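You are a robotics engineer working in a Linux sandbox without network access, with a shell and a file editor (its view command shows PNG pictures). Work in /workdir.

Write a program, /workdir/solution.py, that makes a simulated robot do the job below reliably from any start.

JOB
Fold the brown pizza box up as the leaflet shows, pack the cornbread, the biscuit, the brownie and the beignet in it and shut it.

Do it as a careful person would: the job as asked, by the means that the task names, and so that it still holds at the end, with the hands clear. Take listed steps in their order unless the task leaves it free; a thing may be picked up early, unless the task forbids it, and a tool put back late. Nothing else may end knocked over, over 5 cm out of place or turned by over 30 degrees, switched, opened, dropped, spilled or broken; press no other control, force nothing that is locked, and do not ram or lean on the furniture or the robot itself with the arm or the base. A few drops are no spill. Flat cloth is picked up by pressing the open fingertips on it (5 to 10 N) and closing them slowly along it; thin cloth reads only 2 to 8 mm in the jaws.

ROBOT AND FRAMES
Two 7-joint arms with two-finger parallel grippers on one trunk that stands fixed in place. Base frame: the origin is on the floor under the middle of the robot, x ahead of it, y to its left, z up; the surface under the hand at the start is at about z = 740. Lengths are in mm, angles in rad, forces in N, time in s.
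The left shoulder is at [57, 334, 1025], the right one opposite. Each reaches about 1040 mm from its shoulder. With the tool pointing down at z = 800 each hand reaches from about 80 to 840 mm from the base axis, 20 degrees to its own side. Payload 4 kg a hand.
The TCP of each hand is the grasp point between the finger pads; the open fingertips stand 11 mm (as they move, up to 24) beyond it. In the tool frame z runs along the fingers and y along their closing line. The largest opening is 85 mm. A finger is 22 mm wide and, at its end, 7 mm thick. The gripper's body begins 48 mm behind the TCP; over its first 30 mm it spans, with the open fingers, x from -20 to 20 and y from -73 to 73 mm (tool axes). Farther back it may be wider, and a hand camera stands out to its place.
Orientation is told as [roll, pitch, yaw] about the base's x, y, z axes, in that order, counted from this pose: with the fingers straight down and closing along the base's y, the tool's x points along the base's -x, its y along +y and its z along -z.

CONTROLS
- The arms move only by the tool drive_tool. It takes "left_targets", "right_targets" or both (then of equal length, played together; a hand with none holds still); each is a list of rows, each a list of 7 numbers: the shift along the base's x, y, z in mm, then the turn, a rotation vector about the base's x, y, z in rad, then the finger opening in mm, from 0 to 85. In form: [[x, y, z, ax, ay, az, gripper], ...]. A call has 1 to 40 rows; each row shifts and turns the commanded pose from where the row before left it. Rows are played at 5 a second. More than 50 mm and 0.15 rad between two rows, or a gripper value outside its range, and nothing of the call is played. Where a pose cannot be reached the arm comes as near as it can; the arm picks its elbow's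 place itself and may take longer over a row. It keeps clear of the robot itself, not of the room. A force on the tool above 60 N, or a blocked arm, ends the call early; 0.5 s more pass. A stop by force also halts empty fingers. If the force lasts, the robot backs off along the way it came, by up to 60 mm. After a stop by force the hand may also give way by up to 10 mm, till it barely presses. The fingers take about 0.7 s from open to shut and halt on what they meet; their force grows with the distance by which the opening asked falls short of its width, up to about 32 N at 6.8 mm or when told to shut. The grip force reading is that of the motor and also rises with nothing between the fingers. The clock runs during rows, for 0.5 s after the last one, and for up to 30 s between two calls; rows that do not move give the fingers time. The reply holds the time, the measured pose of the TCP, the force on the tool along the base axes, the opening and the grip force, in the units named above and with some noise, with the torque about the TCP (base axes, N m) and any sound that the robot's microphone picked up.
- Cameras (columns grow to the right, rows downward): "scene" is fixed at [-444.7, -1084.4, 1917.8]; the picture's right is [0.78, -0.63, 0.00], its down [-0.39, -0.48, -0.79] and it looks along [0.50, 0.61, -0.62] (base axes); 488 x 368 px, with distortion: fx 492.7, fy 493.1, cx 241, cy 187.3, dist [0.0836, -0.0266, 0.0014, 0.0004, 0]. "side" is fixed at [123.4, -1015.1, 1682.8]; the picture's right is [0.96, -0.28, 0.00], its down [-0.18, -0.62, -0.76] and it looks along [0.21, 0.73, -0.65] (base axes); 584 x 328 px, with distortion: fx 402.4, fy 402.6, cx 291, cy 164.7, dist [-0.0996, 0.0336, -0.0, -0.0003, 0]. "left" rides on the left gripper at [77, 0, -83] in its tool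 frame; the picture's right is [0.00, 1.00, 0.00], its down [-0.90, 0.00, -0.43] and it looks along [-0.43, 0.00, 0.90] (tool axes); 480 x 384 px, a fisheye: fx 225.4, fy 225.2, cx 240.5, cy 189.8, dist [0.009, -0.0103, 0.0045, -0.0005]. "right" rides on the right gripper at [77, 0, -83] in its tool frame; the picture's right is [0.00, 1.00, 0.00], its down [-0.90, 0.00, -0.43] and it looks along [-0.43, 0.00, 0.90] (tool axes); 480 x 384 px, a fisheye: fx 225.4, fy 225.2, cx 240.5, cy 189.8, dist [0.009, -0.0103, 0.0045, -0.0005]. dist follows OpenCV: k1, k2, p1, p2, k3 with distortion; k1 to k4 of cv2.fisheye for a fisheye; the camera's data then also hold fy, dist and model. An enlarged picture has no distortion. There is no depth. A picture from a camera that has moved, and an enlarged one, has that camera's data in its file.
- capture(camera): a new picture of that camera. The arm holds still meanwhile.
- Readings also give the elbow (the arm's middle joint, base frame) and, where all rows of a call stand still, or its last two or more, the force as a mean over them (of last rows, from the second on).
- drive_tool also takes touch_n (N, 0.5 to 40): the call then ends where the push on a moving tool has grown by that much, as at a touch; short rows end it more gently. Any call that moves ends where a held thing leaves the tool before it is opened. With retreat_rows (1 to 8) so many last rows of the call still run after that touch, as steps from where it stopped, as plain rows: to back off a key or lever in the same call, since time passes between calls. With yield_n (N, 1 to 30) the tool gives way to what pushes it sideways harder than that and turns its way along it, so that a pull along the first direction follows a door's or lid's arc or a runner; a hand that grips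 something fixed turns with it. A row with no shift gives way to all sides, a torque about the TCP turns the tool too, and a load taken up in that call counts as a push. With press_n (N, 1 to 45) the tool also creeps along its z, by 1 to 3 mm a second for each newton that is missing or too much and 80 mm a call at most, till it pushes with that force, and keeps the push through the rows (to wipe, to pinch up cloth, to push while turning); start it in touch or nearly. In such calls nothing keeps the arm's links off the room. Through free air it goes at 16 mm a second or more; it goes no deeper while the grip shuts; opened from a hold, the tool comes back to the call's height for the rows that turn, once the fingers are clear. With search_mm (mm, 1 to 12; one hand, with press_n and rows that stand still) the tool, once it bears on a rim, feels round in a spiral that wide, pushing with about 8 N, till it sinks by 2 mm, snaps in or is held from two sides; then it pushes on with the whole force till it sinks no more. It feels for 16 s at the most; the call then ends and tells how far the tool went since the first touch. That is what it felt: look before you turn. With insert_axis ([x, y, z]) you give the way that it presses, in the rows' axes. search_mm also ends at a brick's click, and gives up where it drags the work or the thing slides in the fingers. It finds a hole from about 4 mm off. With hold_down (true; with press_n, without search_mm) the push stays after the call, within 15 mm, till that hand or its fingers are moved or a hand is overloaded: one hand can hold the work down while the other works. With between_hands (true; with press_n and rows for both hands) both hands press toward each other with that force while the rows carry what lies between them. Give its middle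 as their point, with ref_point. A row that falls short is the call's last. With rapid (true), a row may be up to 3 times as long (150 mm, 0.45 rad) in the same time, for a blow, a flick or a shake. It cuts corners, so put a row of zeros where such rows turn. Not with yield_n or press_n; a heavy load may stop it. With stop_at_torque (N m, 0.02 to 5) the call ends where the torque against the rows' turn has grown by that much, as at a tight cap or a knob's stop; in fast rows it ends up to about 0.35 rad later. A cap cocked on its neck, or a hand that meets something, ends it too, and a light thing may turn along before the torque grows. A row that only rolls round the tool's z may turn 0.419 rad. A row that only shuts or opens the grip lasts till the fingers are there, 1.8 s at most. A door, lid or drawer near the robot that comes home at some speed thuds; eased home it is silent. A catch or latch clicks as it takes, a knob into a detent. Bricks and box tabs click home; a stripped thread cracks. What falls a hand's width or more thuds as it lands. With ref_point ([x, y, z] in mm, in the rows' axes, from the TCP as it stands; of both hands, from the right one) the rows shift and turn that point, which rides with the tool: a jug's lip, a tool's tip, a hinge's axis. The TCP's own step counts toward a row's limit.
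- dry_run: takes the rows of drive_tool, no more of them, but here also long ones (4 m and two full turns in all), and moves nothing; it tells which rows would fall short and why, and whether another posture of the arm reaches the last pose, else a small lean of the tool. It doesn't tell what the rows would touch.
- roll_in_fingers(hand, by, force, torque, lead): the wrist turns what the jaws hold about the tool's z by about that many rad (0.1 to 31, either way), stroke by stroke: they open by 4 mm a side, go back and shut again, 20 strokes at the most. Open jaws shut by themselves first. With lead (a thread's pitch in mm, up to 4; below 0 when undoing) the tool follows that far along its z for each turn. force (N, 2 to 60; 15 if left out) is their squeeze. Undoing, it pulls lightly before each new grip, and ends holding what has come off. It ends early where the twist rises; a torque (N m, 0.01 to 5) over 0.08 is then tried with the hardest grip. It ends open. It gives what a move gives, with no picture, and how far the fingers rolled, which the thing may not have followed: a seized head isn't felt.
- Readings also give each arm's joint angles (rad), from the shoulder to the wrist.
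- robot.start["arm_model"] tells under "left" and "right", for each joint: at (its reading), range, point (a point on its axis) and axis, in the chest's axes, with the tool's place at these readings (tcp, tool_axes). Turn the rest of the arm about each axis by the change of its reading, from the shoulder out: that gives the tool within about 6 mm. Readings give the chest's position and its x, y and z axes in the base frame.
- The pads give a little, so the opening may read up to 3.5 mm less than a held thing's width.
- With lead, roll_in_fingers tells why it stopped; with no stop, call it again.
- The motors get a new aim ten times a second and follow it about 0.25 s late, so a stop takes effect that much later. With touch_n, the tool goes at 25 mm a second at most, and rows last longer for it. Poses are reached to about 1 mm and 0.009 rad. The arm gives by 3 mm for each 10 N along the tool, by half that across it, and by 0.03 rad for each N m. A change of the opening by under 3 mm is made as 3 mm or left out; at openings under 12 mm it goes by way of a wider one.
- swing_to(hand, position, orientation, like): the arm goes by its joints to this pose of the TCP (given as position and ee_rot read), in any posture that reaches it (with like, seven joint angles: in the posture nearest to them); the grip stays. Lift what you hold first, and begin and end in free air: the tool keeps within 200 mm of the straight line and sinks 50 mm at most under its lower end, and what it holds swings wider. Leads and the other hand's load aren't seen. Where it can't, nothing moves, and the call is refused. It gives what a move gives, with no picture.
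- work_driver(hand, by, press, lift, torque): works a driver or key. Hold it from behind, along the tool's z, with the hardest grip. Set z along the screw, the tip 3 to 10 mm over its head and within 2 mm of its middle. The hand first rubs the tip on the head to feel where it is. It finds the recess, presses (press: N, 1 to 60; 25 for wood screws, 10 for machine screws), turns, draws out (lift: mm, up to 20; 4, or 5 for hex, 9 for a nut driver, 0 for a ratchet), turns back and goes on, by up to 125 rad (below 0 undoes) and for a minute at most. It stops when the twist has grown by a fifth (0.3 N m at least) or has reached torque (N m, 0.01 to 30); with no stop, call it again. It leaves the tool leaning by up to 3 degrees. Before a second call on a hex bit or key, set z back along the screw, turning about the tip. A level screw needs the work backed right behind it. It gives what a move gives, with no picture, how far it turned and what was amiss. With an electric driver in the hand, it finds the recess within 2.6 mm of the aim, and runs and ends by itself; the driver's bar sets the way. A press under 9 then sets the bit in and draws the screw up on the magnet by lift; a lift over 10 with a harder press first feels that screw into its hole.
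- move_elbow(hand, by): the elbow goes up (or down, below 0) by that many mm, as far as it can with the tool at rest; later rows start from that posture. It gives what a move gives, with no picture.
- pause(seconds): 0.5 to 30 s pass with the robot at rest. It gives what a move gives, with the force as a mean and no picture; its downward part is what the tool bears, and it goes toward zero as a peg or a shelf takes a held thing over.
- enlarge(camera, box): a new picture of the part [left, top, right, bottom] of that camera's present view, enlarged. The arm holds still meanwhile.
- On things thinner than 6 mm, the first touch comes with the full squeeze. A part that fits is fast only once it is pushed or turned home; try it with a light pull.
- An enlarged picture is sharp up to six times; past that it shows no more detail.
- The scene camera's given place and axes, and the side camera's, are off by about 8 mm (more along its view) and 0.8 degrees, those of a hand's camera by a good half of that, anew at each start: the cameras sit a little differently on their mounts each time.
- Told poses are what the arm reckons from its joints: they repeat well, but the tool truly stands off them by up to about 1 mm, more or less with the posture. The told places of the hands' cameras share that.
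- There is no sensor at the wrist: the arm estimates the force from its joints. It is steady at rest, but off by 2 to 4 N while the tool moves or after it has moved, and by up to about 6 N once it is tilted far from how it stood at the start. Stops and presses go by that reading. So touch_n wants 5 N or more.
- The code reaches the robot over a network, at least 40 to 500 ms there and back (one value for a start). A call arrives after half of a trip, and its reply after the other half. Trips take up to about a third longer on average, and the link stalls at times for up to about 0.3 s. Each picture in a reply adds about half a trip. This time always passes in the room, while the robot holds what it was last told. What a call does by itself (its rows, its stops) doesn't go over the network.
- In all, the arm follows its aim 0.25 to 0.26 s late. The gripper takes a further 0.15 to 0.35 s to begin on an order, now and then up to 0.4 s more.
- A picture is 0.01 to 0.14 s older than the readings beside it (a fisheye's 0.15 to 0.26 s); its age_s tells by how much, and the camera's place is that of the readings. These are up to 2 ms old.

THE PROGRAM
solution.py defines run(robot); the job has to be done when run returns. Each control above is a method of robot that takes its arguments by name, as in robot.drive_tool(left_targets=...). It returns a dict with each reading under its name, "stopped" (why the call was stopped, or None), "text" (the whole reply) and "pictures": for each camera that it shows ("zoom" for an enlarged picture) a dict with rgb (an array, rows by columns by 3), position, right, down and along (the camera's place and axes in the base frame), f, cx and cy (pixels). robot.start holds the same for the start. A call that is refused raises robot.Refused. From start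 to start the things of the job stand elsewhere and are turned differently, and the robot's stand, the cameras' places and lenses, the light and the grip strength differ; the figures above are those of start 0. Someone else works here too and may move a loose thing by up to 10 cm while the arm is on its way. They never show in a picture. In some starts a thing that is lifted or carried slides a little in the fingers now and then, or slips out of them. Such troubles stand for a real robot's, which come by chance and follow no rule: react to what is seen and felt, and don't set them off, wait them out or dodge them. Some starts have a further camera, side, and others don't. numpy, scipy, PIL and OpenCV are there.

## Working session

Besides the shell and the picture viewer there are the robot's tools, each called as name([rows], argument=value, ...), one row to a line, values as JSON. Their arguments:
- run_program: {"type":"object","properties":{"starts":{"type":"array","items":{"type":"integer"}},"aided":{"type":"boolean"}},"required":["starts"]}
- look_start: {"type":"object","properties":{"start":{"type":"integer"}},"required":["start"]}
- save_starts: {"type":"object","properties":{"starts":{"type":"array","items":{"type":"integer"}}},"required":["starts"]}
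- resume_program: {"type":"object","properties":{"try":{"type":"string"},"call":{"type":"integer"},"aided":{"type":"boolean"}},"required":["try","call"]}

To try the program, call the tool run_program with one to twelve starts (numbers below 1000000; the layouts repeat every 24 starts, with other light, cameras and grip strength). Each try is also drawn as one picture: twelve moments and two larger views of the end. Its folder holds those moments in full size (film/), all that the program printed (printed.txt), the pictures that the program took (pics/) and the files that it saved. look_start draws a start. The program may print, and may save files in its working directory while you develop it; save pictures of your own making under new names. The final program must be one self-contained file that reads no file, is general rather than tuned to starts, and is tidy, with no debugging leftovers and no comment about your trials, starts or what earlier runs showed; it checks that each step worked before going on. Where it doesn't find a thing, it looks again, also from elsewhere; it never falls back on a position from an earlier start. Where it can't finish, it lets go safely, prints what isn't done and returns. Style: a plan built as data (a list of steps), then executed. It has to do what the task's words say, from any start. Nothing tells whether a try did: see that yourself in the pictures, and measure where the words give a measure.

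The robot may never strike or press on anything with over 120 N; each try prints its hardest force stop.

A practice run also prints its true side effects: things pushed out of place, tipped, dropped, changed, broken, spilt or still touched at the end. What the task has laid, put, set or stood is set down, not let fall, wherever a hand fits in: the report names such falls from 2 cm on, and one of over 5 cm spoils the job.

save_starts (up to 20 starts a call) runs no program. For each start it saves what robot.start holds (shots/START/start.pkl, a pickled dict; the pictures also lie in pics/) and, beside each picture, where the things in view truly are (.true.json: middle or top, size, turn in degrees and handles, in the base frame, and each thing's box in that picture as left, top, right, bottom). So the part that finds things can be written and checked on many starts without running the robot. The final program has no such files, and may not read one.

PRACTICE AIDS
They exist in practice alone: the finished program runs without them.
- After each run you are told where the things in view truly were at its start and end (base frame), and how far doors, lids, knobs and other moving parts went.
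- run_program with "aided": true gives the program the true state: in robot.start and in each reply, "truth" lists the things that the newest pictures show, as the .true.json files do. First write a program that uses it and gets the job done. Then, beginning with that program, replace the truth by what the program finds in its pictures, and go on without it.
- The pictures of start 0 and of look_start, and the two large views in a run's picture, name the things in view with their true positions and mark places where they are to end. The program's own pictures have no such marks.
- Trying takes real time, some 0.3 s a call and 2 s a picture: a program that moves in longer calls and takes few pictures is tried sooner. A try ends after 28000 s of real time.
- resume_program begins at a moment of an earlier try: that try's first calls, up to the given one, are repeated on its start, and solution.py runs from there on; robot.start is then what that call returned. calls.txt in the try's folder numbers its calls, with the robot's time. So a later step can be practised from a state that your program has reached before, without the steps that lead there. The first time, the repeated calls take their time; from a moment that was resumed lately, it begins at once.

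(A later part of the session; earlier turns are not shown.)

```bash
cd /workdir/work; cat s_vision.py s_plan.py
```

```text
# ---------------------------------------------------------------- seeing

LEAST_STEP = 0.04
TONES = {"table": (0, 0, 0), "board": (-0.19, 0.01, 0), "card": (0.17, 0.02, 0.02),
         **{name: kind.tone for name, kind in FOODS.items()}}


def sample(image, pixels):
    pixels = np.asarray(pixels, np.float32)
    flat = pixels.reshape(-1, pixels.shape[-2], 2)
    return cv2.remap(image, flat, None, cv2.INTER_LINEAR).reshape(pixels.shape[:-1] + image.shape[2:])


class Camera:
    """How far a hand's camera sits off its told pose, and the table's colour in its pictures."""

    def __init__(self):
        self.mount = np.zeros(6)
        self.table_colour = np.full(3, 100.0)


class View:
    """One picture of a hand's fisheye camera."""

    def __init__(self, hand, camera, picture, pose):
        self.hand, self.camera, self.mount, self.lens = hand, camera, camera.mount, picture
        self.told_axes = np.array([picture["right"], picture["down"], picture["along"]]).T
        self.rgb = cv2.GaussianBlur(picture["rgb"].astype(np.float32), (0, 0), 0.8)
        rows, columns = np.indices(self.rgb.shape[:2])
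        self.offsets = np.dstack([(columns - picture["cx"]) / picture["f"], (rows - picture["cy"]) / picture["fy"]])
        clear = np.linalg.norm(self.offsets, axis=2) < 1.03
        for column, row in self.project([pose.position + pose.axes @ (11, y, tip_length(pose.opening))
                                         for y in (-pose.opening / 2, pose.opening / 2)]):
            clear &= rows < row + np.clip(np.abs(columns - column) - 36, -8, 30)
        self.clear = clear.astype(np.float32)
        self.balance()

    def balance(self):
        """Express each pixel's tone as warmth, greenness and brightness relative to the table."""
        table = self.camera.table_colour
        red, green, blue = np.moveaxis(self.rgb * (table.mean() / table), 2, 0)
        total = red + green + blue + 30
        self.tones = np.dstack([(red - blue) / total, 1.5 * (2 * green - red - blue) / total,
                                0.08 * np.log(total / (table.sum() + 30))]).astype(np.float32)
        self.warmth = np.ascontiguousarray(self.tones[..., 0])

    def likeness(self, name):
        """From -1 to 1: how much nearer each pixel's tone is to this thing's than to any other's."""
        gaps = {thing: np.linalg.norm(self.tones - np.float32(tone), axis=2) for thing, tone in TONES.items()}
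        own = gaps.pop(name)
        return np.clip((np.min(list(gaps.values()), 0) - own) / 0.03, -1, 1) * self.clear

    def at(self, image, points):
        """An image's values where these points show; NaN where they do not."""
        pixels = self.project(points)
        return np.where(sample(self.clear, pixels) > 0.99, sample(image, pixels), np.nan)

    def distort(self, angle):
        return angle * np.polyval([*self.lens["dist"][::-1], 1], np.minimum(angle, 1.5) ** 2)

    def project(self, points, mount=None):
        lens, mount = self.lens, self.mount if mount is None else mount
        local = ((np.asarray(points) - lens["position"]) @ self.told_axes - mount[:3]) @ turn(mount[3:], 1)
        off_axis = np.hypot(local[..., 0], local[..., 1]) + 1e-9
        scale = self.distort(np.arctan2(off_axis, local[..., 2])) / off_axis
        return local[..., :2] * scale[..., None] * (lens["f"], lens["fy"]) + (lens["cx"], lens["cy"])

    def ground(self, height=0):
        """Where the ray of each pixel meets the level this high above the table."""
        radius = np.linalg.norm(self.offsets, axis=2) + 1e-9
        angles = np.linspace(0, 1.5, 60)
        angle = np.interp(radius, self.distort(angles), angles)
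        rays = np.dstack([self.offsets * (np.sin(angle) / radius)[..., None], np.cos(angle)])
        rays = rays @ (self.told_axes @ turn(self.mount[3:], 1)).T
        eye = self.lens["position"] + self.told_axes @ self.mount[:3]
        return eye[:2] + rays[..., :2] * ((eye[2] - TABLE - height) / np.maximum(-rays[..., 2:], 0.05))

    def cover(self, solids):
        """The pixels that solids hide. Each is a stack of rings: (layers, points, 3)."""
        mask = np.zeros(self.clear.shape, np.uint8)
        ends = np.cumsum([solid.shape[1] for solid in solids])[:-1]
        pixels = (np.clip(self.project(np.hstack(solids)), -2000, 2000) * 8).astype(np.int32)
        for rings in np.split(pixels, ends, axis=1):
            for ring in rings:
                cv2.fillPoly(mask, [np.ascontiguousarray(ring)], 1, shift=3)
        return mask

    def silhouette(self, solids):
        """Ring points on the visible outline of solids: their indices and outward normals."""
        covered = self.cover(solids).astype(np.float32)
        rings = [self.project(solid) for solid in solids]
        ahead, behind = (np.hstack([np.roll(ring, k, 1) - ring for ring in rings]).mean(0) * -k for k in (-1, 1))
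        lengths = np.linalg.norm(ahead, axis=1) * np.linalg.norm(behind, axis=1)
        straight = np.flatnonzero((lengths > 0.5) & ((ahead * behind).sum(1) > 0.9 * lengths))
        normals = (ahead + behind)[straight] @ [[0, 1], [-1, 0]]
        normals /= np.linalg.norm(normals, axis=1, keepdims=True)
        points, normals = np.r_[straight, straight], np.r_[normals, -normals]
        pixels = np.hstack(rings)
        layers = (pixels[:, points] * normals).sum(2).argmax(0)
        probes = pixels[layers, points][:, None] + normals[:, None] * np.array([-3, 2.5, 5])[:, None]
        inside = sample(covered, probes) > 0.5
        keep = inside[:, 0] & ~inside[:, 1:].any(1) & (sample(self.clear, probes) > 0.99).all(1)
        return layers[keep], points[keep], normals[keep]

    def edges(self, pixels, normals, reach):
        """How far along each normal the warmth steps down most, and by how much."""
        steps = np.arange(-reach - 2.5, reach + 2.6, 0.5)
        line = pixels[:, None] + normals[:, None] * steps[:, None]
        profile = np.mean([sample(self.warmth, line + normals[:, None, ::-1] * (k, -k)) for k in (-1.5, 0, 1.5)], 0)
        drop = cv2.filter2D(profile, -1, np.array([[1, 2, 2, 1, 0, -1, -2, -2, -1]]) / 6)
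        best = drop[:, 5:-5].argmax(1) + 5
        before, top, after = (drop[np.arange(len(drop)), best + k] for k in (-1, 0, 1))
        return steps[best] + np.clip(0.25 * (after - before) / np.maximum(2 * top - before - after, 1e-6), -0.5, 0.5), top


def climb(score, state, steps, rounds):
    """Pattern search: move along one axis at a time while the score grows, then halve the steps."""
    best, steps = score(state), np.array(steps, float)
    for _ in range(rounds):
        moves = [np.eye(len(state))[i] * steps[i] * sign for i in np.flatnonzero(steps) for sign in (1, -1)]
        for _ in range(12):
            scores = [score(state + move) for move in moves]
            if max(scores) <= best:
                break
            best, state = max(scores), state + moves[int(np.argmax(scores))]
        steps /= 2
    return state


def fit_outline(shape, state, spread, views, reaches=(8, 5, 3, 2, 2)):
    """Fit the outline of shape(state) to where the warmth steps down in the views.

    `spread` tells how far each number of the state may be off. With twelve more numbers in
    it, the mounts of both cameras are fitted too. Returns the state and the share of the
    outline that lies on an edge."""
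    size, spread = len(state), np.asarray(spread, float)
    mounts = {view.hand: view.mount for view in views}
    values = np.concatenate([state, *[mounts.get(hand, np.zeros(6)) for hand in HANDS]])
    prior, free, share = values.copy(), np.flatnonzero(spread), 0.0

    def pixels(values, picks):
        points = np.hstack(shape(values[:size]))
        return [view.project(points[layer, index], values[size + 6 * HANDS.index(view.hand):][:6])
                for view, (layer, index, _) in picks]

    for reach in reaches:
        solids = shape(values[:size])
        picks = [(view, view.silhouette(solids)) for view in views]
        picks = [(view, pick) for view, pick in picks if len(pick[0])]
        if sum(len(pick[0]) for _, pick in picks) < 15:
            return state, 0.0
        now = pixels(values, picks)
        misses, drops = np.hstack([view.edges(at, pick[2], reach) for at, (view, pick) in zip(now, picks)])
        now, normals = np.vstack(now), np.vstack([pick[2] for _, pick in picks])
        slopes = np.array([((np.vstack(pixels(values + np.eye(len(values))[i] * 0.05, picks)) - now) * normals).sum(1)
                           for i in free]).T / 0.05
        change, stiffness = np.zeros(len(free)), 4 / spread[free] ** 2
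        for _ in range(6):
            left_over = misses - slopes @ change
            weights = (drops > LEAST_STEP) / (1 + (left_over / (0.3 * reach)) ** 2) ** 2
            weighted = slopes.T * weights
            change = np.linalg.solve(weighted @ slopes + np.diag(stiffness),
                                     weighted @ misses + stiffness * (prior - values)[free])
        values[free] += change
        share = np.mean((drops > LEAST_STEP) & (np.abs(left_over) < 1.5))
        for hand, mount in mounts.items():
            mount[:] = values[size + 6 * HANDS.index(hand):][:6]
    return values[:size], share


def ring(outline, spacing=5):
    corners = np.array(outline, float)
    return np.vstack([np.linspace(a, b, int(np.linalg.norm(b - a) / spacing) + 1, endpoint=False)
                      for a, b in zip(corners, np.roll(corners, -1, 0))])


def stack(rings, heights):
    return np.array([np.c_[points, np.full(len(points), z)] for points, z in zip(rings, heights)])


FLAT_SOLIDS = {name: stack([ring(panel.outline)] * 3, (0, CARD / 2, CARD)) for name, panel in PANELS.items()}


def box_shape(state):
    box = Box()
    box.state = state
    return [FLAT_SOLIDS[name] @ axes.T + shift for name, (axes, shift) in box.bends().items()]


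def level(xs, ys, height):
    return np.dstack([*np.meshgrid(xs, ys, indexing="ij"), np.full((len(xs), len(ys)), TABLE + height)])


def seen_mean(layers):
    """The mean of the values that were seen, 0 where there is none."""
    return np.nansum(layers, 0) / np.maximum(np.isfinite(layers).sum(0), 1)


def footprint(box, xs, ys):
    """The cells of a grid on the table that lie under the box."""
    mask = np.zeros((len(xs), len(ys)), np.uint8)
    for solid in box_shape(box.state):
        cells = (solid[0, :, 1::-1] - (ys[0], xs[0])) / (xs[1] - xs[0])
        cv2.fillPoly(mask, [np.round(cells).astype(np.int32)], 1)
    return mask


def grown(mask, cells):
    return cv2.dilate(mask.astype(np.uint8), np.ones((2 * cells + 1,) * 2))


def overlap(solids, images):
    """The sum of each view's image over the pixels that the solids cover."""
    return sum(float(image[view.cover(solids) > 0].sum()) for view, image in images.items())


def find_blank(views):
    """The flat blank, as the place where its shape is warmest against its surroundings."""
    xs, ys, around = np.arange(50, 950, 4), np.arange(-950, 550, 4), np.arange(-420, 421, 4)
    layers = np.array([view.at(view.warmth, level(xs, ys, CARD)) for view in views])
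    warmth = np.clip(seen_mean(layers), -0.1, 0.2).astype(np.float32)
    best, box = 0.05, None
    for yaw in range(-60, 61, 2):
        inside = footprint(Box(yaw=yaw), around, around)
        rim, margin = (grown(1 - inside, 5) & inside), grown(inside, 5) - inside
        contrast = cv2.filter2D(warmth, -1, rim / rim.sum() - margin / margin.sum())
        i, j = np.unravel_index(contrast.argmax(), contrast.shape)
        if contrast[i, j] > best:
            best, box = contrast[i, j], Box(xs[i], ys[j], yaw)
    if box is None:
        raise Trouble("the blank is not in sight")
    return box


def calibrate(cameras, views, box):
    """Take the cameras' mounts and the table's colour from views of the flat blank."""
    for camera in cameras.values():
        camera.mount[:] = 0
    spread = np.r_[20, 20, 5, np.zeros(len(box.angles)), [5, 5, 5, 0.5, 0.5, 0.5] * 2]
    box.state, _ = fit_outline(box_shape, box.state, spread, views, (12, 8, 5, 3, 2, 2))
    for view in views:
        state, share = fit_outline(box_shape, box.state, spread[:3], [view])
        if share < 0.4 or np.abs(state - box.state).max() > 4:
            raise Trouble("the views of the blank do not agree")
    for hand, camera in cameras.items():
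        margins = []
        for view in [view for view in views if view.hand == hand]:
            inside = view.cover(box_shape(box.state))
            margin = (grown(inside, 25) > grown(inside, 5)) & (view.clear > 0)
            margins.append(view.rgb[margin & (view.warmth < np.median(view.warmth[inside > 0]) - 0.11)])
        camera.table_colour = np.median(np.vstack(margins), 0)
    for view in views:
        view.balance()


def map_table(views, box):
    """The x of the table's near edge, and the y at which other things begin to stand on it."""
    xs, ys = box.place[0] + np.arange(-400, 400, 3), box.place[1] + np.arange(-700, 700, 3)
    layers = np.array([np.abs(view.at(view.warmth, level(xs, ys, 0))) for view in views])
    blank = grown(footprint(box, xs, ys), 3) > 0
    bare = (layers < 0.028).any(0) & ~blank
    taken = np.isfinite(layers).any(0) & ~bare & ~blank
    first = 4 + np.argmax([(bare[i + 2] & bare[i + 4] & taken[i - 2] & taken[i - 4]).sum()
                           for i in range(4, len(xs) // 2)])
    things = cv2.erode(taken[first + 5:first + 100].astype(np.uint8), np.ones((5, 5))).any(0)
    return xs[first], min(ys[things & (ys > box.place[1])], default=ys[-1]) - 6


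def track_box(box, views, table_edge, loose, unsure):
    """Fit the box to new views. Unsure panels may stand at any angle, loose ones a little off."""
    images = {view: np.clip((view.warmth - 0.08) / 0.04, -1, view.ground()[..., 0] > table_edge) * view.clear
              for view in views}
    names = ["x", "y", "yaw", *box.angles]
    expected = box.state

    def score(state):
        return overlap(box_shape(state), images) - 3 * np.abs(state - expected).sum()

    state = climb(score, expected, np.r_[16, 16, 4, np.zeros(len(box.angles))], 3)
    for name in list(unsure) * 2:
        state = max((np.where(np.array(names) == name, angle, state)
                     for angle in np.arange(box.angles[name] + 6, -6, -6)), key=score)
    if unsure:
        state = climb(score, state, [4, 4, 1] + [4 * (name in unsure) for name in box.angles], 2)
    spread = [10, 10, 3] + [10 if name in unsure else 3 * (name in loose) for name in box.angles]
    state, _ = fit_outline(box_shape, state, spread, views)
    covered = overlap(box_shape(state), {view: np.abs(image) for view, image in images.items()})
    if overlap(box_shape(state), images) < 0.7 * covered or covered < 2000:
        raise Trouble("the box is not in sight")
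    box.state = state


def food_shape(kind, place, rest):
    """A pastry as a stack of rounded rectangles."""
    bearings = np.arange(7.5, 360, 15)
    rim = np.c_[cos(bearings), sin(bearings)]
    outline = ring(np.sign(rim) * (np.array(kind.size[:2]) / 2 - kind.corner) + kind.corner * rim, 4)
    rings = [outline * scale for scale in (kind.top, 1, 1, kind.top)]
    return [Frame(*place).world(stack(rings, rest + kind.size[2] * np.array([0.03, 0.35, 0.65, 0.97])))]


def spot_food(view, name, box, table_edge):
    """Where a pastry lies in a view, or None."""
    kind, likeness = FOODS[name], view.likeness(name)
    xs, ys = table_edge + np.arange(6, 380, 3), view.lens["position"][1] + np.arange(-240, 240, 3)
    alike = view.at(np.maximum(likeness, 0), level(xs, ys, kind.size[2] + BOARD / 2))
    radii = 3 * np.hypot(*np.mgrid[-17:18, -17:18])

    def mean(area):
        seen = cv2.filter2D(np.isfinite(alike).astype(np.float32), -1, area / area.sum())
        return cv2.filter2D(np.nan_to_num(alike), -1, area / area.sum()) / np.maximum(seen, 0.5)

    contrast = cv2.blur(mean(radii < 20) - 2 * mean((radii > 38) & (radii < 52)), (3, 3))
    blobs = cv2.morphologyEx((alike > 0).astype(np.uint8), cv2.MORPH_OPEN, np.ones((3, 3)))
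    _, labels, sizes, _ = cv2.connectedComponentsWithStats(blobs)
    contrast[3 * sizes[:, 2:4].max(1)[labels] > 100] = 0
    i, j = np.unravel_index(contrast.argmax(), contrast.shape)
    if contrast[i, j] < 0.5:
        return None
    food = Food(name, xs[i], ys[j])
    beside = food.world(stack([ring(mirrored([(38, -38), (38, 38)]))], [BOARD]))
    if np.all(np.abs(box.local(food.origin)[:2]) < 86):
        food.rest = CARD
    elif seen_mean(np.sign(view.at(view.likeness("board"), beside).ravel())) > -0.6:
        food.rest = BOARD
    images = {view: cv2.GaussianBlur(likeness, (0, 0), 2.5)}

    def shape(place):
        return food_shape(kind, place, food.rest)

    def score(place):
        return overlap([solid[0 if kind.top == 1 else -1:] for solid in shape(place)], images)

    starts = [climb(score, food.place + (0, 0, yaw), (4, 4, 0), 2) for yaw in range(0, 180, 15)]
    food.place = climb(score, max(starts, key=score), (2, 2, 6), 3)
    if food.rest != CARD:
        food.place, _ = fit_outline(shape, food.place, (5, 5, 20), [view], (5, 3, 2))
    return food


# ---------------------------------------------------------------- the plan

class Job:
    """What is known of the table, the box and the food, and the means to look again."""

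    def __init__(self, robot):
        self.arms = Arms(robot)
        self.cameras = {hand: Camera() for hand in HANDS}
        self.box = self.table_edge = self.free_until = self.held = None
        self.locked = False
        self.foods = {}

    def views(self, hands=HANDS):
        return [View(hand, self.cameras[hand], self.arms.robot.capture(camera=hand)["pictures"][hand],
                     self.arms.measured(hand)) for hand in hands]

    def look(self, unsure=(), hands=HANDS):
        """Find the box again and tell how far it has moved."""
        ends = [(0, 90, 0), (0, -200, 0)]
        before = self.box.world(ends)
        loose = [name for name in CREASES if unsure and not (self.locked and name in LOCKED)]
        track_box(self.box, self.views(hands), self.table_edge, loose, unsure)
        return np.linalg.norm(self.box.world(ends) - before, axis=1).max()

    def look_at_food(self, view=None):
        """Note the pastries that the left camera shows, and tell their names."""
        view = view or self.views(["left"])[0]
        seen = []
        for name in FOODS:
            food, known = spot_food(view, name, self.box, self.table_edge), self.foods.get(name)
            hidden = known and np.isnan(view.at(view.warmth, [known.world((0, 0, 35))]))[0]
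            if food and not (hidden and known.distance(food.origin) > 0):
                self.foods[name] = food
                seen.append(name)
        return seen


def survey(job, attempt=0):
    """Look over the table from several places: find the blank, the free room and the food."""
    arms, views = job.arms, []
    for hand in HANDS:
        arms.unwind(hand, 180)
    for x, y, height in ((350, -100, 300), (440, -165, 260)):
        arms.travel(**{hand: Frame().tip((x, y + 160 * SIDE[hand] - 60 * (attempt % 3), height), tool(180))
                       for hand in HANDS})
        views += job.views()
    box = find_blank(views)
    arms.travel(**{hand: box.tip((-50, v, 170), box.reachable(hand, [(-50, v, 170)], tool(180)))
                   for hand, v in (("left", 110), ("right", -210))})
    views += job.views()
    arms.travel(**{hand: box.tip((0, v, 175), holder_axes(box, hand, (0, v, 175), 4))
                   for hand, v in (("left", 45), ("right", -200))})
    views += job.views()
    calibrate(job.cameras, views, box)
    job.table_edge, job.free_until = map_table(views[:6], box)
    job.box = box
    job.look_at_food(views[0])


def recover(job, panels):
    """Let go of everything, lift the hands clear and see how the box stands now."""
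    arms = job.arms
    for hand in HANDS:
        arms.adopt(hand)
        if arms.aim[hand].opening > 0:
            arms.let_go(hand, min(arms.aim[hand].opening + 20, 85))
    job.held = None
    arms.travel(20, **{hand: arms.raised(hand, 130) for hand in HANDS})
    if job.box:
        watch(job, panels)


Step = namedtuple("Step", "title station action arguments panels is_done")
FLAT, ROLLED = (237, -170), (122, -60)


def folding(title, station, action, arguments, panels, least):
    return Step(title, station, action, arguments, panels,
                lambda job: all(job.box.angles[name] > least for name in panels))


PLAN = [
    Step("find the blank", None, survey, (), (), lambda job: job.box is not None),
    folding("fold the far wall up", (154, *FLAT), crease, ["far wall"], ["far wall"], 80),
    folding("fold the near wall up", (182, *FLAT), crease, ["near wall"], ["near wall"], 80),
    folding("fold the back ears in", (179, *FLAT), fold_ears, ["back"], ["near back ear", "far back ear"], EAR_FOLDED),
    folding("fold the front ears in", (179, *FLAT), fold_ears, ["front"], ["near front ear", "far front ear"], EAR_FOLDED),
    Step("roll the front wall and lock it", (179, *FLAT), roll_front, (), FRONT, lambda job: job.locked),
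    folding("fold the near wing", (167, *ROLLED), crease, ["near wing"], ["near wing"], 82),
    folding("fold the far wing", (167, *ROLLED), crease, ["far wing"], ["far wing"], 82),
    folding("fold the flap", (167, *ROLLED), crease, ["flap"], ["flap"], 45),
    folding("raise the back wall", (167, *ROLLED), raise_back, (), ["back wall"], 20),
    *[Step("pack the " + name, None, pack, [name], (), lambda job, name=name: is_packed(job, name)) for name in FOODS],
    folding("shut the lid", None, shut_lid, (), ["back wall", "lid"], 84),
]


def carry_out(job, step, refused):
    """Try a step until it is seen to be done; tell whether it is."""
    for attempt in range(4):
        try:
            if step.station:
                square_up(job, *step.station)
            step.action(job, *step.arguments, attempt=attempt)
        except (Trouble, refused) as trouble:
            print(f"{step.title}: {trouble}")
            try:
                recover(job, step.panels)
            except (Trouble, refused) as trouble:
                print(f"backing off: {trouble}")
        if step.is_done(job):
            return True
    return False


def run(robot):
    job = Job(robot)
    for index, step in enumerate(PLAN):
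        if not carry_out(job, step, robot.Refused):
            print("Not done:", "; ".join(later.title for later in PLAN[index:]))
            return
    print("The box is folded, packed and shut.")
```

```bash
cd /workdir/work; cat dev.py mk.sh res.py smoke.py; grep -v "^ t.* tra .*| *$" ../runs/028_start40/log.txt | cut -c1-260 | head -60
```

```text
# ================= DEV ONLY =================
import sys, pickle, traceback, time as _time
np.set_printoptions(precision=1, suppress=True, linewidth=220)
LOG = open('log.txt', 'w')
_print=print
def log(*a): _print(*a, file=LOG, flush=True)
TN = {'right side':'near wall','left side':'far wall','right front ear':'near front ear','left front ear':'far front ear','right back ear':'near back ear','left back ear':'far back ear',
      'right lid wing':'near wing','left lid wing':'far wing','lid flap':'flap','brown pizza box':'box'}
AB = {'near wall':'NW','far wall':'FW','near front ear':'nfe','far front ear':'ffe','near back ear':'nbe','far back ear':'fbe','near wing':'nwg','far wing':'fwg','flap':'flap','front wall':'FR','wall top':'WT','inner wall':'IW','back wall':'BW','lid':'lid'}
class D: truth={}; now={}; seen={}; job=None; n=0; shots=[]; step=''
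class Spy:
    def __init__(s, r): s.r=r; s.start=r.start; s.Refused=r.Refused; s.take(r.start)
    def take(s, r):
        if 'truth' in r:
            D.now={}
            for t in r['truth']:
                n=t['name'].replace('brown pizza box ',''); D.now[TN.get(n,n)]=t
            D.truth.update(D.now)
        return r
    def __getattr__(s, k):
        f=getattr(s.r,k)
        def g(**kw):
            r=s.take(f(**kw))
            if k=='capture': D.shots.append((kw['camera'],r['pictures'][kw['camera']],{q:r[q] for q in r if q.startswith(('left_','right_','time'))},dict(D.now)))
            return r
        return g
def true_place():
    b=D.truth['box']; c=np.array(b['centre'][:2],float); yaw=b['yaw']%360-180
    A=[(0,0)];P=[c]
    for n in ('near wall','far wall','front wall','back wall'):
        if n in D.now: A.append(PANELS[n].hinge);P.append(D.now[n]['pivot'][:2])
    A=np.array(A,float);P=np.array(P);a=A-A.mean(0);p=P-P.mean(0)
    if len(A)>3 and b['tilt']<2:
        y=np.degrees(np.arctan2((a[:,0]*p[:,1]-a[:,1]*p[:,0]).sum(),(a*p).sum()))
        yaw=float(np.clip(y,yaw-.5,yaw+.5)); c=P.mean(0)-turn(Z,yaw)[:2,:2]@A.mean(0)
    return np.array([*c,yaw])
def changes():
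    A={AB[n]:round(t['now']) for n,t in D.now.items() if n in AB}
    if 'box' in D.now: b=D.now['box']; A['box']=(*[round(x) for x in b['centre']],round(b['yaw']%360-180),b['tilt'])
    for n in FOODS:
        if n in D.now: A[n[:4]]=(*[round(x) for x in D.now[n]['centre']],D.now[n]['tilt'])
    o=' '.join(f"{n}{a}".replace(' ','') for n,a in sorted(A.items()) if D.seen.get(n,0)!=a); D.seen.update(A); return o
def report(arms, hands, aims=None):
    r=arms.reply; box=D.job.box or Frame(); v=lambda a,f='%.0f':','.join(f%x for x in a)
    fr=sys._getframe(1); names=[]
    while fr:
        if fr.f_code.co_name not in('follow','_follow_','_wait_','report','run','carry_out','<module>','<lambda>') and fr.f_code.co_filename==report.__code__.co_filename: names.append(f'{fr.f_code.co_name}:{fr.f_lineno}')
        fr=fr.f_back
    std=('time','position','ee_rot','ft_force','wrist_torque','gripper_width','grasp_force','joint angles','elbow','chest','joints allow','mean force','stops so far')
    ex=[l for l in r['text'].split('\n') if l and not any(k in l.split(':')[0] for k in std)]
    o=[]
    for h in hands:
        m=arms.measured(h); tip=box.local(m.position+m.axes[:,2]*tip_length(m.opening))
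        e=(m.position-aims[h].position)@box.axes if aims else None
        o.append(f"{h[0]}[{v(tip)}] F[{v(arms.force(h)@box.axes)}] w{m.opening:.0f}/{r[h+'_grasp_force']:.0f}"+(f" e[{v(e)}]" if aims and np.abs(e).max()>2.5 else ''))
    log(' t%.0f'%r['time'],names[0].split(':')[0][:3] if len(names)>1 else '',names[min(1,len(names)-1)] if names[0].split(':')[0] in('travel','press','set_opening') else names[0],*o,'|',changes(),*['!'+e[:200] for e in ex])
_follow=Arms.follow
def _follow_(s, step=40, still=0, **paths):
    aims={h:(p if isinstance(p,Pose) else p[-1]) for h,p in paths.items()}
    n=max(1 if isinstance(p,Pose) else len(p) for p in paths.values()); k=CFG.get('fine')
    if k and n>k+1:
        for i in range(0,n,k): _follow_(s,step,still*(i+k>=n),**{h:p[i:i+k] for h,p in paths.items()}); log('     ',elbows(D.job),*[np.array(s.reply[h+'_joint angles']) for h in paths],'Fo',s.force(OTHER[list(paths)[0]]))
        return
    try: _follow(s,step,still,**paths)
    finally: report(s,list(paths),aims)
Arms.follow=_follow_
_wait=Arms.wait
def _wait_(s,seconds): _wait(s,seconds); report(s,HANDS)
Arms.wait=_wait_
def dump(job, kw):
    D.n+=1
    shots=[(c,{**p,'rgb':cv2.imencode('.png',p['rgb'])[1]},r,t) for c,p,r,t in D.shots]; D.now={}
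    for s in D.shots: D.now.update(s[3])
    st={k:v for k,v in job.__dict__.items() if k in('table_edge','free_until','locked')}
    if job.box: st['state']=job.box.state
    st['foods']={n:(f.place,f.rest) for n,f in job.foods.items()}; st['cams']={h:(c.mount,c.table_colour) for h,c in job.cameras.items()}
    pickle.dump(dict(step=D.step,kw=kw,shots=shots,truth=dict(D.truth),now=dict(D.now),place=true_place() if 'box' in D.truth else None,job=st,t=job.arms.reply['time']),open('look%03d.pkl'%D.n,'wb')); D.shots=[]
def elbows(job):
    r=job.arms.reply
    return ' '.join(f"{h[0]}E{np.round(r[h+'_elbow']).astype(int).tolist()} j7 {r[h+'_joint angles'][6]:.1f}".replace(', ',',') for h in HANDS)
_look=Job.look
def look(job, unsure=(), hands=HANDS):
    try: return _look(job,unsure,hands)
    finally:
        dump(job,dict(unsure=list(unsure))); b=job.box
        log('LOOK',D.n,b.place,'err',b.place-true_place() if 'box' in D.now else '',*[f"{AB[n]}={b.angles[n]:.0f}" for n in unsure],elbows(job),changes())
Job.look=look
_lf=Job.look_at_food
def look_at_food(job, view=None):
    seen=_lf(job,view); dump(job,dict(food=seen))
    log('FOOD',D.n,*[f"{n[:4]}{job.foods[n].place}r{job.foods[n].rest:.0f}"+(f"e{job.foods[n].place[:2]-D.now[n]['centre'][:2]}" if n in D.now else '') for n in seen],changes())
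    if view: log('TABLE',job.table_edge,job.free_until,job.box.place,*[c.mount for c in job.cameras.values()])
    return seen
Job.look_at_food=look_at_food
_cg=choose_grip
def choose_grip(job,food):
    g=_cg(job,food); log('GRIP',g); return g
def print(*a): _print(*a); log('PRINT',*a)
_carry=carry_out
def carry_out(job, step, refused):
    D.step=step.title; log('=====',D.titles.index(step.title),step.title,'t%.1f'%job.arms.reply['time'],'real %.0f'%(_time.time()-D.t0))
    ok=_carry(job,step,refused); log('  ->',ok,job.box and {AB[n]:round(a) for n,a in job.box.angles.items() if abs(a)>2}); return ok
_init=Job.__init__
def init(job, robot):
    D.job=job; _init(job,robot)
    st=CFG.get('job')
    if st:
        for h in HANDS:
            job.arms.aim[h]=job.arms.aim[h]._replace(opening=0 if job.arms.aim[h].opening<2 else job.arms.aim[h].opening)
            job.cameras[h].mount[:],job.cameras[h].table_colour=st['cams'][h][0],np.array(st['cams'][h][1])
        job.box=Box(); job.box.state=np.array(st['state']); job.table_edge,job.free_until,job.locked=st['table_edge'],st['free_until'],st['locked']
        for n,(p,r) in st['foods'].items(): f=job.foods[n]=Food(n,0,0); f.place=np.array(p); f.rest=r
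Job.__init__=init
_run=run
def run(robot):
    D.t0=_time.time()
    global PLAN
    D.titles=[s.title for s in PLAN]; PLAN=PLAN[CFG.get('first',0):CFG.get('last',99)]
    try: _run(Spy(robot))
    except Exception: log(traceback.format_exc()); _print(traceback.format_exc()[-300:])
#!/bin/bash
# usage: mk.sh final | mk.sh "dict(truth=1)" [extra.py]
cd /workdir/work
P="s_base.py s_model.py $(ls s_vision.py 2>/dev/null) s_skills.py s_plan.py"
if [ "$1" = final ]; then cat $P > ../solution.py; else (cat $P; echo "CFG=$1"; cat dev.py $2) > ../solution.py; fi
python3 -m py_compile ../solution.py && rm -rf ../__pycache__
# usage: res.py RUN STEP [last] [extra cfg] [extra.py] : build solution.py to resume RUN at the start of plan step STEP; prints the call number
import sys,re,pickle,subprocess,numpy as np
run,step=sys.argv[1],int(sys.argv[2]); last=int(sys.argv[3]) if len(sys.argv)>3 else 99
L=open(f'/workdir/runs/{run}/log.txt').read().split('\n'); i=next(k for k,l in enumerate(L) if l.startswith(f'===== {step} '))
n=[int(l.split()[1]) for l in L[:i] if l.startswith(('LOOK','FOOD'))][-1]
d=pickle.load(open(f'/workdir/runs/{run}/look{n:03d}.pkl','rb'))
def plain(o):
    if isinstance(o,dict): return {k:plain(v) for k,v in o.items()}
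    if isinstance(o,(list,tuple,np.ndarray)): return [plain(v) for v in o]
    return o if isinstance(o,(bool,str,type(None))) else bool(o) if isinstance(o,np.bool_) else round(float(o),2)
C=[l.split() for l in open(f'/workdir/runs/{run}/calls.txt') if l[0].isdigit()]
call=max(int(c[0]) for c in C if c[3].startswith('drive') and float(c[1])<=d['t']+.06)
cfg=f"dict(first={step},last={last},job={plain(d['job'])},{sys.argv[4] if len(sys.argv)>4 else ''})"
subprocess.run(['/workdir/work/mk.sh',cfg,*sys.argv[5:]]); print('resume',run,'call',call,'t',d['t'])
# runs solution.py against a kinematic mock with stubbed vision: catches python errors only
import pickle,os,sys,numpy as np
from scipy.spatial.transform import Rotation as R
os.makedirs('/tmp/smoke',exist_ok=True); os.chdir('/tmp/smoke')
G={'__name__':'sol'}; exec(compile(open('/workdir/solution.py').read(),'solution.py','exec'),G)
class Robot:
    class Refused(Exception): pass
    def __init__(s):
        s.start=pickle.load(open('/workdir/shots/9/start.pkl','rb')); s.r={k:v for k,v in s.start.items() if k!='pictures'}; s.n=0
    def drive_tool(s,**kw):
        s.n+=1
        for h in('left','right'):
            rows=kw.get(h+'_targets',[]); assert len(rows)<=40
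            for row in rows:
                assert np.linalg.norm(row[:3])<=50 and np.linalg.norm(row[3:6])<=.15 and 0<=row[6]<=85,row
                s.r[h+'_position']=np.add(s.r[h+'_position'],row[:3]); s.r[h+'_ee_rot']=(R.from_rotvec(row[3:6])*R.from_euler('xyz',s.r[h+'_ee_rot'])).as_euler('xyz'); s.r[h+'_gripper_width']=row[6]; s.r[h+'_grasp_force']=3
            s.r[h+'_ft_force']=[0,0,max(0,770-s.r[h+'_position'][2])*2]
        s.r['time']+=1; return dict(s.r,stopped=None,text='heard: click, click')
    def pause(s,seconds): return dict(s.r,stopped=None,text='')
    def capture(s,camera): return dict(pictures=s.start['pictures'],text='')
def spot(view,name,box,edge):
    k=G['FOODS'][name]; i=list(G['FOODS']).index(name); inbox=view.hand=='left' and G['_last'][0]
    f=G['Food'](name,*(box.world((*k.spot,0))[:2] if inbox else (400+85*(i//2),180-85*(i%2)))); f.rest=3.0 if inbox else 10.0; return f
G["View"].at=lambda s,i,p:np.zeros(1); G['_last']=[False]; _w=G['watch']; _s=G['seek']
def w(job,*a,**k): G['_last'][0]=True; return _w(job,*a,**k)
def sk(job,*a,**k): G['_last'][0]=False; return _s(job,*a,**k)
G.update(find_blank=lambda v:G['Box'](463,-234,-25),calibrate=lambda *a:None,map_table=lambda *a:(300,59),track_box=lambda *a,**k:None,spot_food=spot,watch=w,seek=sk)
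r=Robot(); G['run'](r); print(r.n,'calls')
===== 3 fold the back ears in t120.2 real 0
 t122 tra hover:675 r[126,-116,109] F[0,-1,-2] w0/18 l[53,44,111] F[-0,1,-0] w0/19 | FW84 NW85 WT1 beig(294,209,764,0) bisc(293,294,765,0) box(385,-211,741,0,0) brow(379,210,762,0) corn(378,295,764,0) fbe-6 ffe-6 nfe-10
LOOK 1 [ 385.8 -211.9   -0.3] err [ 1.  -1.3 -0.1] lE[270,141,1337] j7 -2.3 rE[285,-272,1375] j7 -1.0 
 t126 pre fold_ears:815 l[55,43,6] F[-3,2,8] w0/13 e[1,-1,5] | FW81
 t127 pre fold_ears:815 l[55,43,5] F[-5,4,23] w0/13 e[3,-3,17] | 
 t128 pre fold_ears:815 l[55,43,5] F[-5,4,28] w0/13 e[4,-4,21] | 
 t129  fold_ears:816 r[118,-125,22] F[0,-2,-0] w0/18 | 
      lE[308,113,1287] j7 -2.2 rE[335,-284,1340] j7 -0.9 [ 0.2  0.7  0.5  1.9 -0.7  0.8 -0.9] Fo [-4.5  3.5 27.9]
 t130  fold_ears:816 r[106,-132,22] F[0,-0,-1] w0/18 | FW82 fbe2
      lE[308,113,1287] j7 -2.2 rE[331,-290,1344] j7 -0.8 [ 0.2  0.7  0.5  1.9 -0.7  0.7 -0.8] Fo [-4.8  3.6 28.3]
 t132  fold_ears:816 r[94,-135,22] F[3,-2,-2] w0/18 | fbe16
      lE[308,113,1287] j7 -2.2 rE[326,-294,1349] j7 -0.8 [ 0.2  0.7  0.5  1.9 -0.7  0.7 -0.8] Fo [-5.   3.8 28.8]
 t133  fold_ears:816 r[83,-136,23] F[1,-1,-1] w0/18 | fbe28
      lE[307,113,1287] j7 -2.2 rE[321,-296,1353] j7 -0.8 [ 0.2  0.7  0.5  2.  -0.7  0.7 -0.8] Fo [-4.4  3.5 28.1]
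 t134  fold_ears:816 r[70,-133,22] F[2,-2,-2] w0/18 | fbe41
      lE[308,113,1287] j7 -2.2 rE[315,-296,1358] j7 -0.8 [ 0.2  0.7  0.4  2.  -0.7  0.7 -0.8] Fo [-4.5  3.5 28.4]
 t135  fold_ears:816 r[58,-127,22] F[1,-4,-1] w0/18 | fbe54
      lE[308,113,1287] j7 -2.2 rE[309,-295,1362] j7 -0.8 [ 0.2  0.6  0.4  2.1 -0.7  0.6 -0.8] Fo [-4.5  3.3 27.7]
 t136  fold_ears:816 r[49,-117,22] F[2,-3,-0] w0/18 | fbe69 nbe-10
      lE[308,113,1287] j7 -2.2 rE[303,-291,1366] j7 -0.8 [ 0.2  0.6  0.4  2.1 -0.7  0.6 -0.8] Fo [-4.3  3.4 28.1]
 t138  fold_ears:816 r[43,-105,23] F[1,-2,2] w0/19 | fbe84
      lE[308,113,1287] j7 -2.2 rE[298,-285,1369] j7 -0.8 [ 0.2  0.6  0.4  2.1 -0.7  0.6 -0.8] Fo [-4.6  3.3 28.5]
 t139  fold_ears:816 r[39,-94,23] F[0,-3,-0] w0/18 | FW81 fbe97
      lE[308,113,1287] j7 -2.2 rE[295,-278,1370] j7 -0.8 [ 0.2  0.6  0.4  2.1 -0.7  0.6 -0.8] Fo [-4.3  3.4 28.2]
 t140  fold_ears:816 r[39,-82,23] F[1,-3,-1] w0/18 | fbe111
      lE[308,113,1287] j7 -2.2 rE[293,-271,1370] j7 -0.9 [ 0.3  0.6  0.4  2.1 -0.7  0.6 -0.9] Fo [-4.4  3.  27.9]
 t141  fold_ears:816 r[41,-72,22] F[-1,-2,-1] w0/18 | FW80 fbe123
      lE[308,113,1287] j7 -2.2 rE[292,-265,1369] j7 -0.9 [ 0.3  0.6  0.4  2.1 -0.7  0.6 -0.9] Fo [-4.1  3.  28.1]
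 t142  fold_ears:816 r[46,-61,23] F[-1,-1,-1] w0/18 | FW78 fbe136
      lE[308,113,1287] j7 -2.2 rE[292,-257,1368] j7 -0.9 [ 0.3  0.6  0.4  2.1 -0.7  0.6 -0.9] Fo [-4.3  3.3 27.7]
 t151  fold_ears:817 l[55,42,6] F[-5,4,30] w0/13 r[46,-61,22] F[-1,-1,-1] w0/19 | fbe135
 t152  fold_ears:818 r[39,-83,22] F[0,-1,-1] w0/18 | fbe111
      lE[309,114,1287] j7 -2.2 rE[293,-273,1370] j7 -0.9 [ 0.3  0.6  0.4  2.1 -0.7  0.6 -0.9] Fo [-4.9  4.  29.8]
 t153  fold_ears:818 r[49,-117,23] F[2,-1,-0] w0/18 | fbe80
      lE[309,114,1287] j7 -2.2 rE[303,-292,1366] j7 -0.8 [ 0.2  0.6  0.4  2.1 -0.7  0.6 -0.8] Fo [-5.   4.1 29.8]
 t155  fold_ears:818 r[58,-127,111] F[0,0,-0] w0/18 | box(386,-211,741,0,0)
      lE[309,114,1287] j7 -2.2 rE[242,-287,1402] j7 -1.0 [ 0.3  0.5  0.6  2.  -0.5  0.9 -1. ] Fo [-4.9  3.9 30. ]
 t157 tra fold_ears:819 l[52,47,110] F[-1,-0,0] w0/19 | box(385,-210,741,0,0)
LOOK 2 [ 386.4 -210.2   -0.6] err [ 1.8 -0.2 -0.4] lE[210,143,1370] j7 -2.4 rE[184,-303,1426] j7 -0.9 
 t162 pre fold_ears:815 l[-54,44,6] F[-2,2,9] w0/13 e[0,0,5] | 
 t164 pre fold_ears:815 l[-54,44,6] F[-5,6,29] w0/13 e[1,-2,17] | 
 t165  fold_ears:816 r[-118,-125,22] F[1,-2,-0] w0/18 | nbe-5
      lE[258,104,1319] j7 -2.3 rE[291,-311,1376] j7 -0.7 [ 0.1  0.6  0.5  2.4 -0.6  0.7 -0.7] Fo [-4.7  6.3 29.5]
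 t166  fold_ears:816 r[-107,-132,22] F[0,-1,-0] w0/18 | box(385,-211,741,0,0) nbe10
      lE[259,104,1319] j7 -2.3 rE[296,-313,1373] j7 -0.7 [ 0.1  0.6  0.5  2.3 -0.6  0.7 -0.7] Fo [-4.4  6.2 29.1]
 t167  fold_ears:816 r[-95,-136,22] F[-1,-2,-2] w0/18 | nbe22
      lE[259,104,1319] j7 -2.3 rE[300,-312,1370] j7 -0.7 [ 0.1  0.6  0.5  2.3 -0.6  0.7 -0.7] Fo [-3.6  5.5 29.3]
 t168  fold_ears:816 r[-83,-136,22] F[-1,0,-2] w0/18 | nbe32
      lE[258,104,1319] j7 -2.3 rE[304,-310,1367] j7 -0.7 [ 0.1  0.6  0.5  2.3 -0.6  0.7 -0.7] Fo [-3.2  4.9 28.5]
 t170  fold_ears:816 r[-71,-133,22] F[-1,-1,-0] w0/18 | nbe43
      lE[258,104,1319] j7 -2.3 rE[308,-306,1364] j7 -0.7 [ 0.1  0.6  0.5  2.2 -0.6  0.8 -0.7] Fo [-3.3  5.1 28.7]
 t171  fold_ears:816 r[-59,-127,22] F[0,-2,1] w0/18 | nbe56
      lE[258,104,1319] j7 -2.3 rE[310,-300,1362] j7 -0.8 [ 0.1  0.6  0.5  2.2 -0.6  0.8 -0.8] Fo [-3.5  5.3 28.6]
 t172  fold_ears:816 r[-50,-117,22] F[-1,-1,-2] w0/19 | nbe70
      lE[258,104,1319] j7 -2.3 rE[312,-293,1360] j7 -0.8 [ 0.2  0.6  0.5  2.2 -0.6  0.8 -0.8] Fo [-3.5  5.1 28.7]
 t173  fold_ears:816 r[-43,-105,22] F[2,-3,-0] w0/18 | NW84 nbe86
      lE[258,104,1319] j7 -2.3 rE[312,-285,1359] j7 -0.8 [ 0.2  0.6  0.5  2.1 -0.6  0.8 -0.8] Fo [-3.6  5.1 28.5]
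 t174  fold_ears:816 r[-40,-94,22] F[0,-5,-1] w0/18 | nbe99
      lE[258,104,1319] j7 -2.3 rE[311,-278,1359] j7 -0.9 [ 0.2  0.6  0.5  2.1 -0.6  0.8 -0.9] Fo [-3.4  5.1 29. ]
 t176  fold_ears:816 r[-40,-82,22] F[2,-2,-1] w0/18 | NW83 nbe113
```

```bash
cd /workdir/work; grep -E "FW|NW|LOOK|=====|->|PRINT" ../runs/028_start40/log.txt | cut -c1-200 | tail -32; ls ../runs | tail -8; nproc; free -g | head -2
```

```text
===== 3 fold the back ears in t120.2 real 0
 t122 tra hover:675 r[126,-116,109] F[0,-1,-2] w0/18 l[53,44,111] F[-0,1,-0] w0/19 | FW84 NW85 WT1 beig(294,209,764,0) bisc(293,294,765,0) box(385,-211,741,0,0) brow(379,210,762,0) corn(378,295,764,0)
LOOK 1 [ 385.8 -211.9   -0.3] err [ 1.  -1.3 -0.1] lE[270,141,1337] j7 -2.3 rE[285,-272,1375] j7 -1.0 
 t126 pre fold_ears:815 l[55,43,6] F[-3,2,8] w0/13 e[1,-1,5] | FW81
 t130  fold_ears:816 r[106,-132,22] F[0,-0,-1] w0/18 | FW82 fbe2
 t139  fold_ears:816 r[39,-94,23] F[0,-3,-0] w0/18 | FW81 fbe97
 t141  fold_ears:816 r[41,-72,22] F[-1,-2,-1] w0/18 | FW80 fbe123
 t142  fold_ears:816 r[46,-61,23] F[-1,-1,-1] w0/18 | FW78 fbe136
LOOK 2 [ 386.4 -210.2   -0.6] err [ 1.8 -0.2 -0.4] lE[210,143,1370] j7 -2.4 rE[184,-303,1426] j7 -0.9 
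 t173  fold_ears:816 r[-43,-105,22] F[2,-3,-0] w0/18 | NW84 nbe86
 t176  fold_ears:816 r[-40,-82,22] F[2,-2,-1] w0/18 | NW83 nbe113
 t177  fold_ears:816 r[-42,-72,22] F[-0,-2,-1] w0/18 | NW82 nbe124
 t178  fold_ears:816 r[-47,-61,22] F[-0,-3,-2] w0/18 | NW80 nbe136
LOOK 3 [ 385.3 -210.4   -0. ] err [ 0.5 -0.2 -0. ] fbe=83 nbe=84 lE[215,103,1344] j7 -2.5 rE[161,-312,1433] j7 -1.0 
  -> True {'NW': 81, 'nbe': 84, 'FW': 79, 'fbe': 83}
===== 4 fold the front ears in t195.1 real 157
LOOK 4 [ 385.4 -210.6   -0. ] err [ 0.6 -0.4 -0. ] lE[297,137,1314] j7 -2.2 rE[243,-280,1400] j7 -0.9 
 t205  fold_ears:816 l[105,132,23] F[1,-0,1] w0/18 | FW83 ffe1
 t214  fold_ears:816 l[39,94,22] F[0,1,0] w0/19 | FW82 ffe99
 t216  fold_ears:816 l[41,72,22] F[1,0,-1] w0/18 | FW81 ffe125
 t217  fold_ears:816 l[47,61,22] F[1,0,-0] w0/19 | FW78 ffe137
LOOK 5 [ 385.4 -211.3   -0. ] err [ 0.2 -0.3 -0. ] lE[157,156,1395] j7 -2.6 rE[180,-299,1427] j7 -0.9 
 t240  fold_ears:816 l[-106,131,22] F[-2,-2,1] w0/19 | NW84 nfe0
 t250  fold_ears:816 l[-39,81,23] F[0,1,-0] w0/18 | NW83 nfe113
 t251  fold_ears:816 l[-42,72,23] F[1,0,1] w0/19 | NW82 nfe124
 t252  fold_ears:816 l[-47,61,22] F[-1,1,1] w0/18 | NW81 nfe137
 t262  fold_ears:818 l[-40,82,23] F[-1,-1,-0] w0/18 | NW80 nfe113
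LOOK 6 [ 385.1 -211.6   -0.1] err [ 0.9 -0.4 -0.1] ffe=82 nfe=83 lE[218,106,1344] j7 -2.5 rE[163,-309,1432] j7 -1.0 
  -> True {'NW': 81, 'nbe': 84, 'nfe': 83, 'FW': 79, 'fbe': 83, 'ffe': 82}
PRINT The box is folded, packed and shut.
025_start35
025_start40
026_start32
026_start33
026_start35
026_start40
027_start40
028_start40
2
               total        used        free      shared  buff/cache   available
Mem:               3           0           3           0           0           3
```

```bash
cd /workdir/work; awk '/===== 10/,/===== 12/' ../runs/026_start33/log.txt | cut -c1-230
```

```text
===== 10 pack the cornbread t487.8 real 785
 t490 tra seek:966 l[-77,225,190] F[-1,-0,1] w0/27 | 
FOOD 31 corn[400.1 187.4   0.7]r10e[ 2.1 -0.6] bisc[394.6 104.3  -0. ]r10e[0.6 0.3] brow[484.7 183.3  78.5]r10e[ 1.7 -0.7] beig[478.8  99.1   4.1]r10e[-0.2  0.1] 
GRIP Grip(heading=np.float64(270.7429793258758), lean=0, width=48)
 t493 tra pack:1024 l[-76,256,132] F[-1,1,2] w60/0 | 
FOOD 32 corn[399.3 186.6   1.8]r10e[ 1.3 -1.4] brow[485.5 180.5  84.8]r10e[ 2.5 -3.5] beig[291. 294.   0.]r0e[-188.  195.] 
GRIP Grip(heading=np.float64(271.77844199868537), lean=0, width=48)
 t495 tra pack:1024 l[-77,255,75] F[-1,0,1] w60/0 | 
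FOOD 33 corn[400.3 177.7   0.8]r10e[  2.3 -10.3] brow[486.1 181.1  84.1]r10e[ 3.1 -2.9] beig[299.  290.2   0. ]r0e[-180.   191.2] 
 t498 tra pack:1031 l[-77,255,26] F[-1,1,0] w60/0 | 
 t500 set pack:1033 l[-77,255,24] F[-1,1,1] w46/5 | corn(399,189,764,0)
 t502 tra pack:1040 l[-77,254,84] F[-1,-1,-1] w46/5 | corn(399,188,824,0)
 t504 tra pack:1041 l[36,140,84] F[-1,-0,-0] w46/5 | corn(511,73,824,0)
LOOK 34 [474.3 -69.   -0.8] err [ 1.7 -2.4 -0.5] lE[271,150,1342] j7 -1.9 rE[175,-407,1422] j7 0.3 
 t506 tra pack:1043 l[36,-38,83] F[-1,0,0] w46/4 | BW35 corn(510,-105,824,0)
 t508 tra pack:1044 l[37,-38,35] F[-1,1,1] w46/5 | corn(510,-105,776,0)
 t510  pack:1045 l[35,-38,17] F[-2,0,0] w46/4 | corn(509,-105,758,0)
 t511 set let_go:202 l[35,-38,19] F[-2,0,1] w54/0 | corn(509,-106,757,0)
 t513 tra pack:1048 l[37,-37,112] F[-2,2,1] w54/0 | 
 t514 tra watch:663 l[36,-37,129] F[-1,1,-0] w54/0 r[-0,-331,271] F[2,2,1] w0/27 | 
 t515 tra watch:666 l[-0,19,175] F[-1,-0,-1] w0/24 r[0,-330,270] F[1,2,-0] w0/26 | 
LOOK 35 [473.6 -68.8  -0.7] err [ 1.  -2.2 -0.4] lE[225,132,1357] j7 -2.1 rE[176,-407,1422] j7 0.3 
FOOD 36 corn[ 510.  -111.9    0. ]r3e[ 1.  -5.9] bisc[396.2 100.5  -6.1]r10e[ 2.2 -3.5] beig[480.   96.3   4.4]r10e[ 1.  -2.7] 
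  -> True {'FR': 90, 'WT': 90, 'IW': 90, 'BW': 41, 'flap': 27, 'NW': 90, 'nwg': 88, 'nbe': 83, 'nfe': 90, 'FW': 90, 'fwg': 90, 'fbe': 84, 'ffe': 90}
===== 11 pack the biscuit t515.2 real 827
 t518 tra seek:966 l[-79,139,189] F[1,-1,1] w0/25 | 
FOOD 37 corn[ 512.  -115.7    0. ]r3e[ 3.  -9.7] bisc[394.9 101.8  -6.1]r10e[ 0.9 -2.2] brow[484.2 182.6  79.1]r10e[ 1.2 -1.4] beig[478.4  98.5   2.6]r10e[-0.6 -0.5] 
GRIP Grip(heading=np.float64(248.8879130041388), lean=0, width=53)
 t521 tra pack:1024 l[-80,169,133] F[-1,-0,1] w65/0 | 
FOOD 38 bisc[395.8 102.3  -0.1]r10e[ 1.8 -1.7] brow[484.8 181.6  80.1]r10e[ 1.8 -2.4] beig[479.3  97.5   3.4]r10e[ 0.3 -1.5] 
GRIP Grip(heading=np.float64(239.89361254838585), lean=0, width=53)
 t523 tra pack:1024 l[-80,171,75] F[-1,1,0] w65/0 | 
FOOD 39 bisc[396.4 102.2  -0. ]r10e[ 2.4 -1.8] brow[485.6 181.8  84.6]r10e[ 2.6 -2.2] beig[479.3  96.7   4.2]r10e[ 0.3 -2.3] 
 t525 tra pack:1031 l[-80,170,27] F[2,1,0] w65/0 | 
 t527 set pack:1033 l[-80,170,24] F[1,1,0] w51/0 | bisc(395,103,765,0)
 t528 set pack:1033 l[-80,170,24] F[1,1,0] w50/10 | 
 t530 tra pack:1040 l[-80,170,83] F[-2,1,0] w50/9 | bisc(395,103,825,0)
 t532 tra pack:1041 l[-36,140,84] F[-2,1,-1] w50/10 | bisc(439,72,825,0)
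LOOK 40 [474.1 -68.8  -0.7] err [ 1.5 -2.2 -0.4] lE[224,152,1369] j7 -1.9 rE[176,-407,1422] j7 0.3 
 t534 tra pack:1043 l[-36,-39,84] F[-1,1,2] w50/9 | bisc(437,-107,825,0)
 t536 tra pack:1044 l[-36,-37,34] F[-1,-0,1] w50/10 | bisc(437,-105,775,0)
 t537  pack:1045 l[-36,-39,17] F[-1,-1,2] w50/10 | bisc(437,-107,759,0)
 t539 set let_go:202 l[-36,-38,19] F[-3,1,1] w60/0 | bisc(437,-107,758,0)
 t541 tra pack:1048 l[-37,-38,111] F[-1,-0,0] w60/0 | 
 t542 tra watch:663 l[-37,-38,130] F[-1,-1,-1] w60/0 r[-0,-330,270] F[1,2,-0] w0/26 | 
 t543 tra watch:666 l[0,20,174] F[-2,0,0] w0/26 r[0,-329,270] F[1,1,0] w0/27 | 
LOOK 41 [474.6 -69.1  -0.7] err [ 2.  -2.4 -0.4] lE[222,128,1356] j7 -2.0 rE[178,-407,1421] j7 0.3 
FOOD 42 corn[ 510.  -111.9    0. ]r3e[ 1.  -5.9] bisc[ 436.5 -106.9    0. ]r3e[-0.5  0.1] beig[480.4  96.1   4.1]r10e[ 1.4 -2.9] 
  -> True {'FR': 90, 'WT': 90, 'IW': 90, 'BW': 41, 'flap': 27, 'NW': 90, 'nwg': 88, 'nbe': 83, 'nfe': 90, 'FW': 90, 'fwg': 90, 'fbe': 84, 'ffe': 90}
===== 12 pack the brownie t543.2 real 867
```

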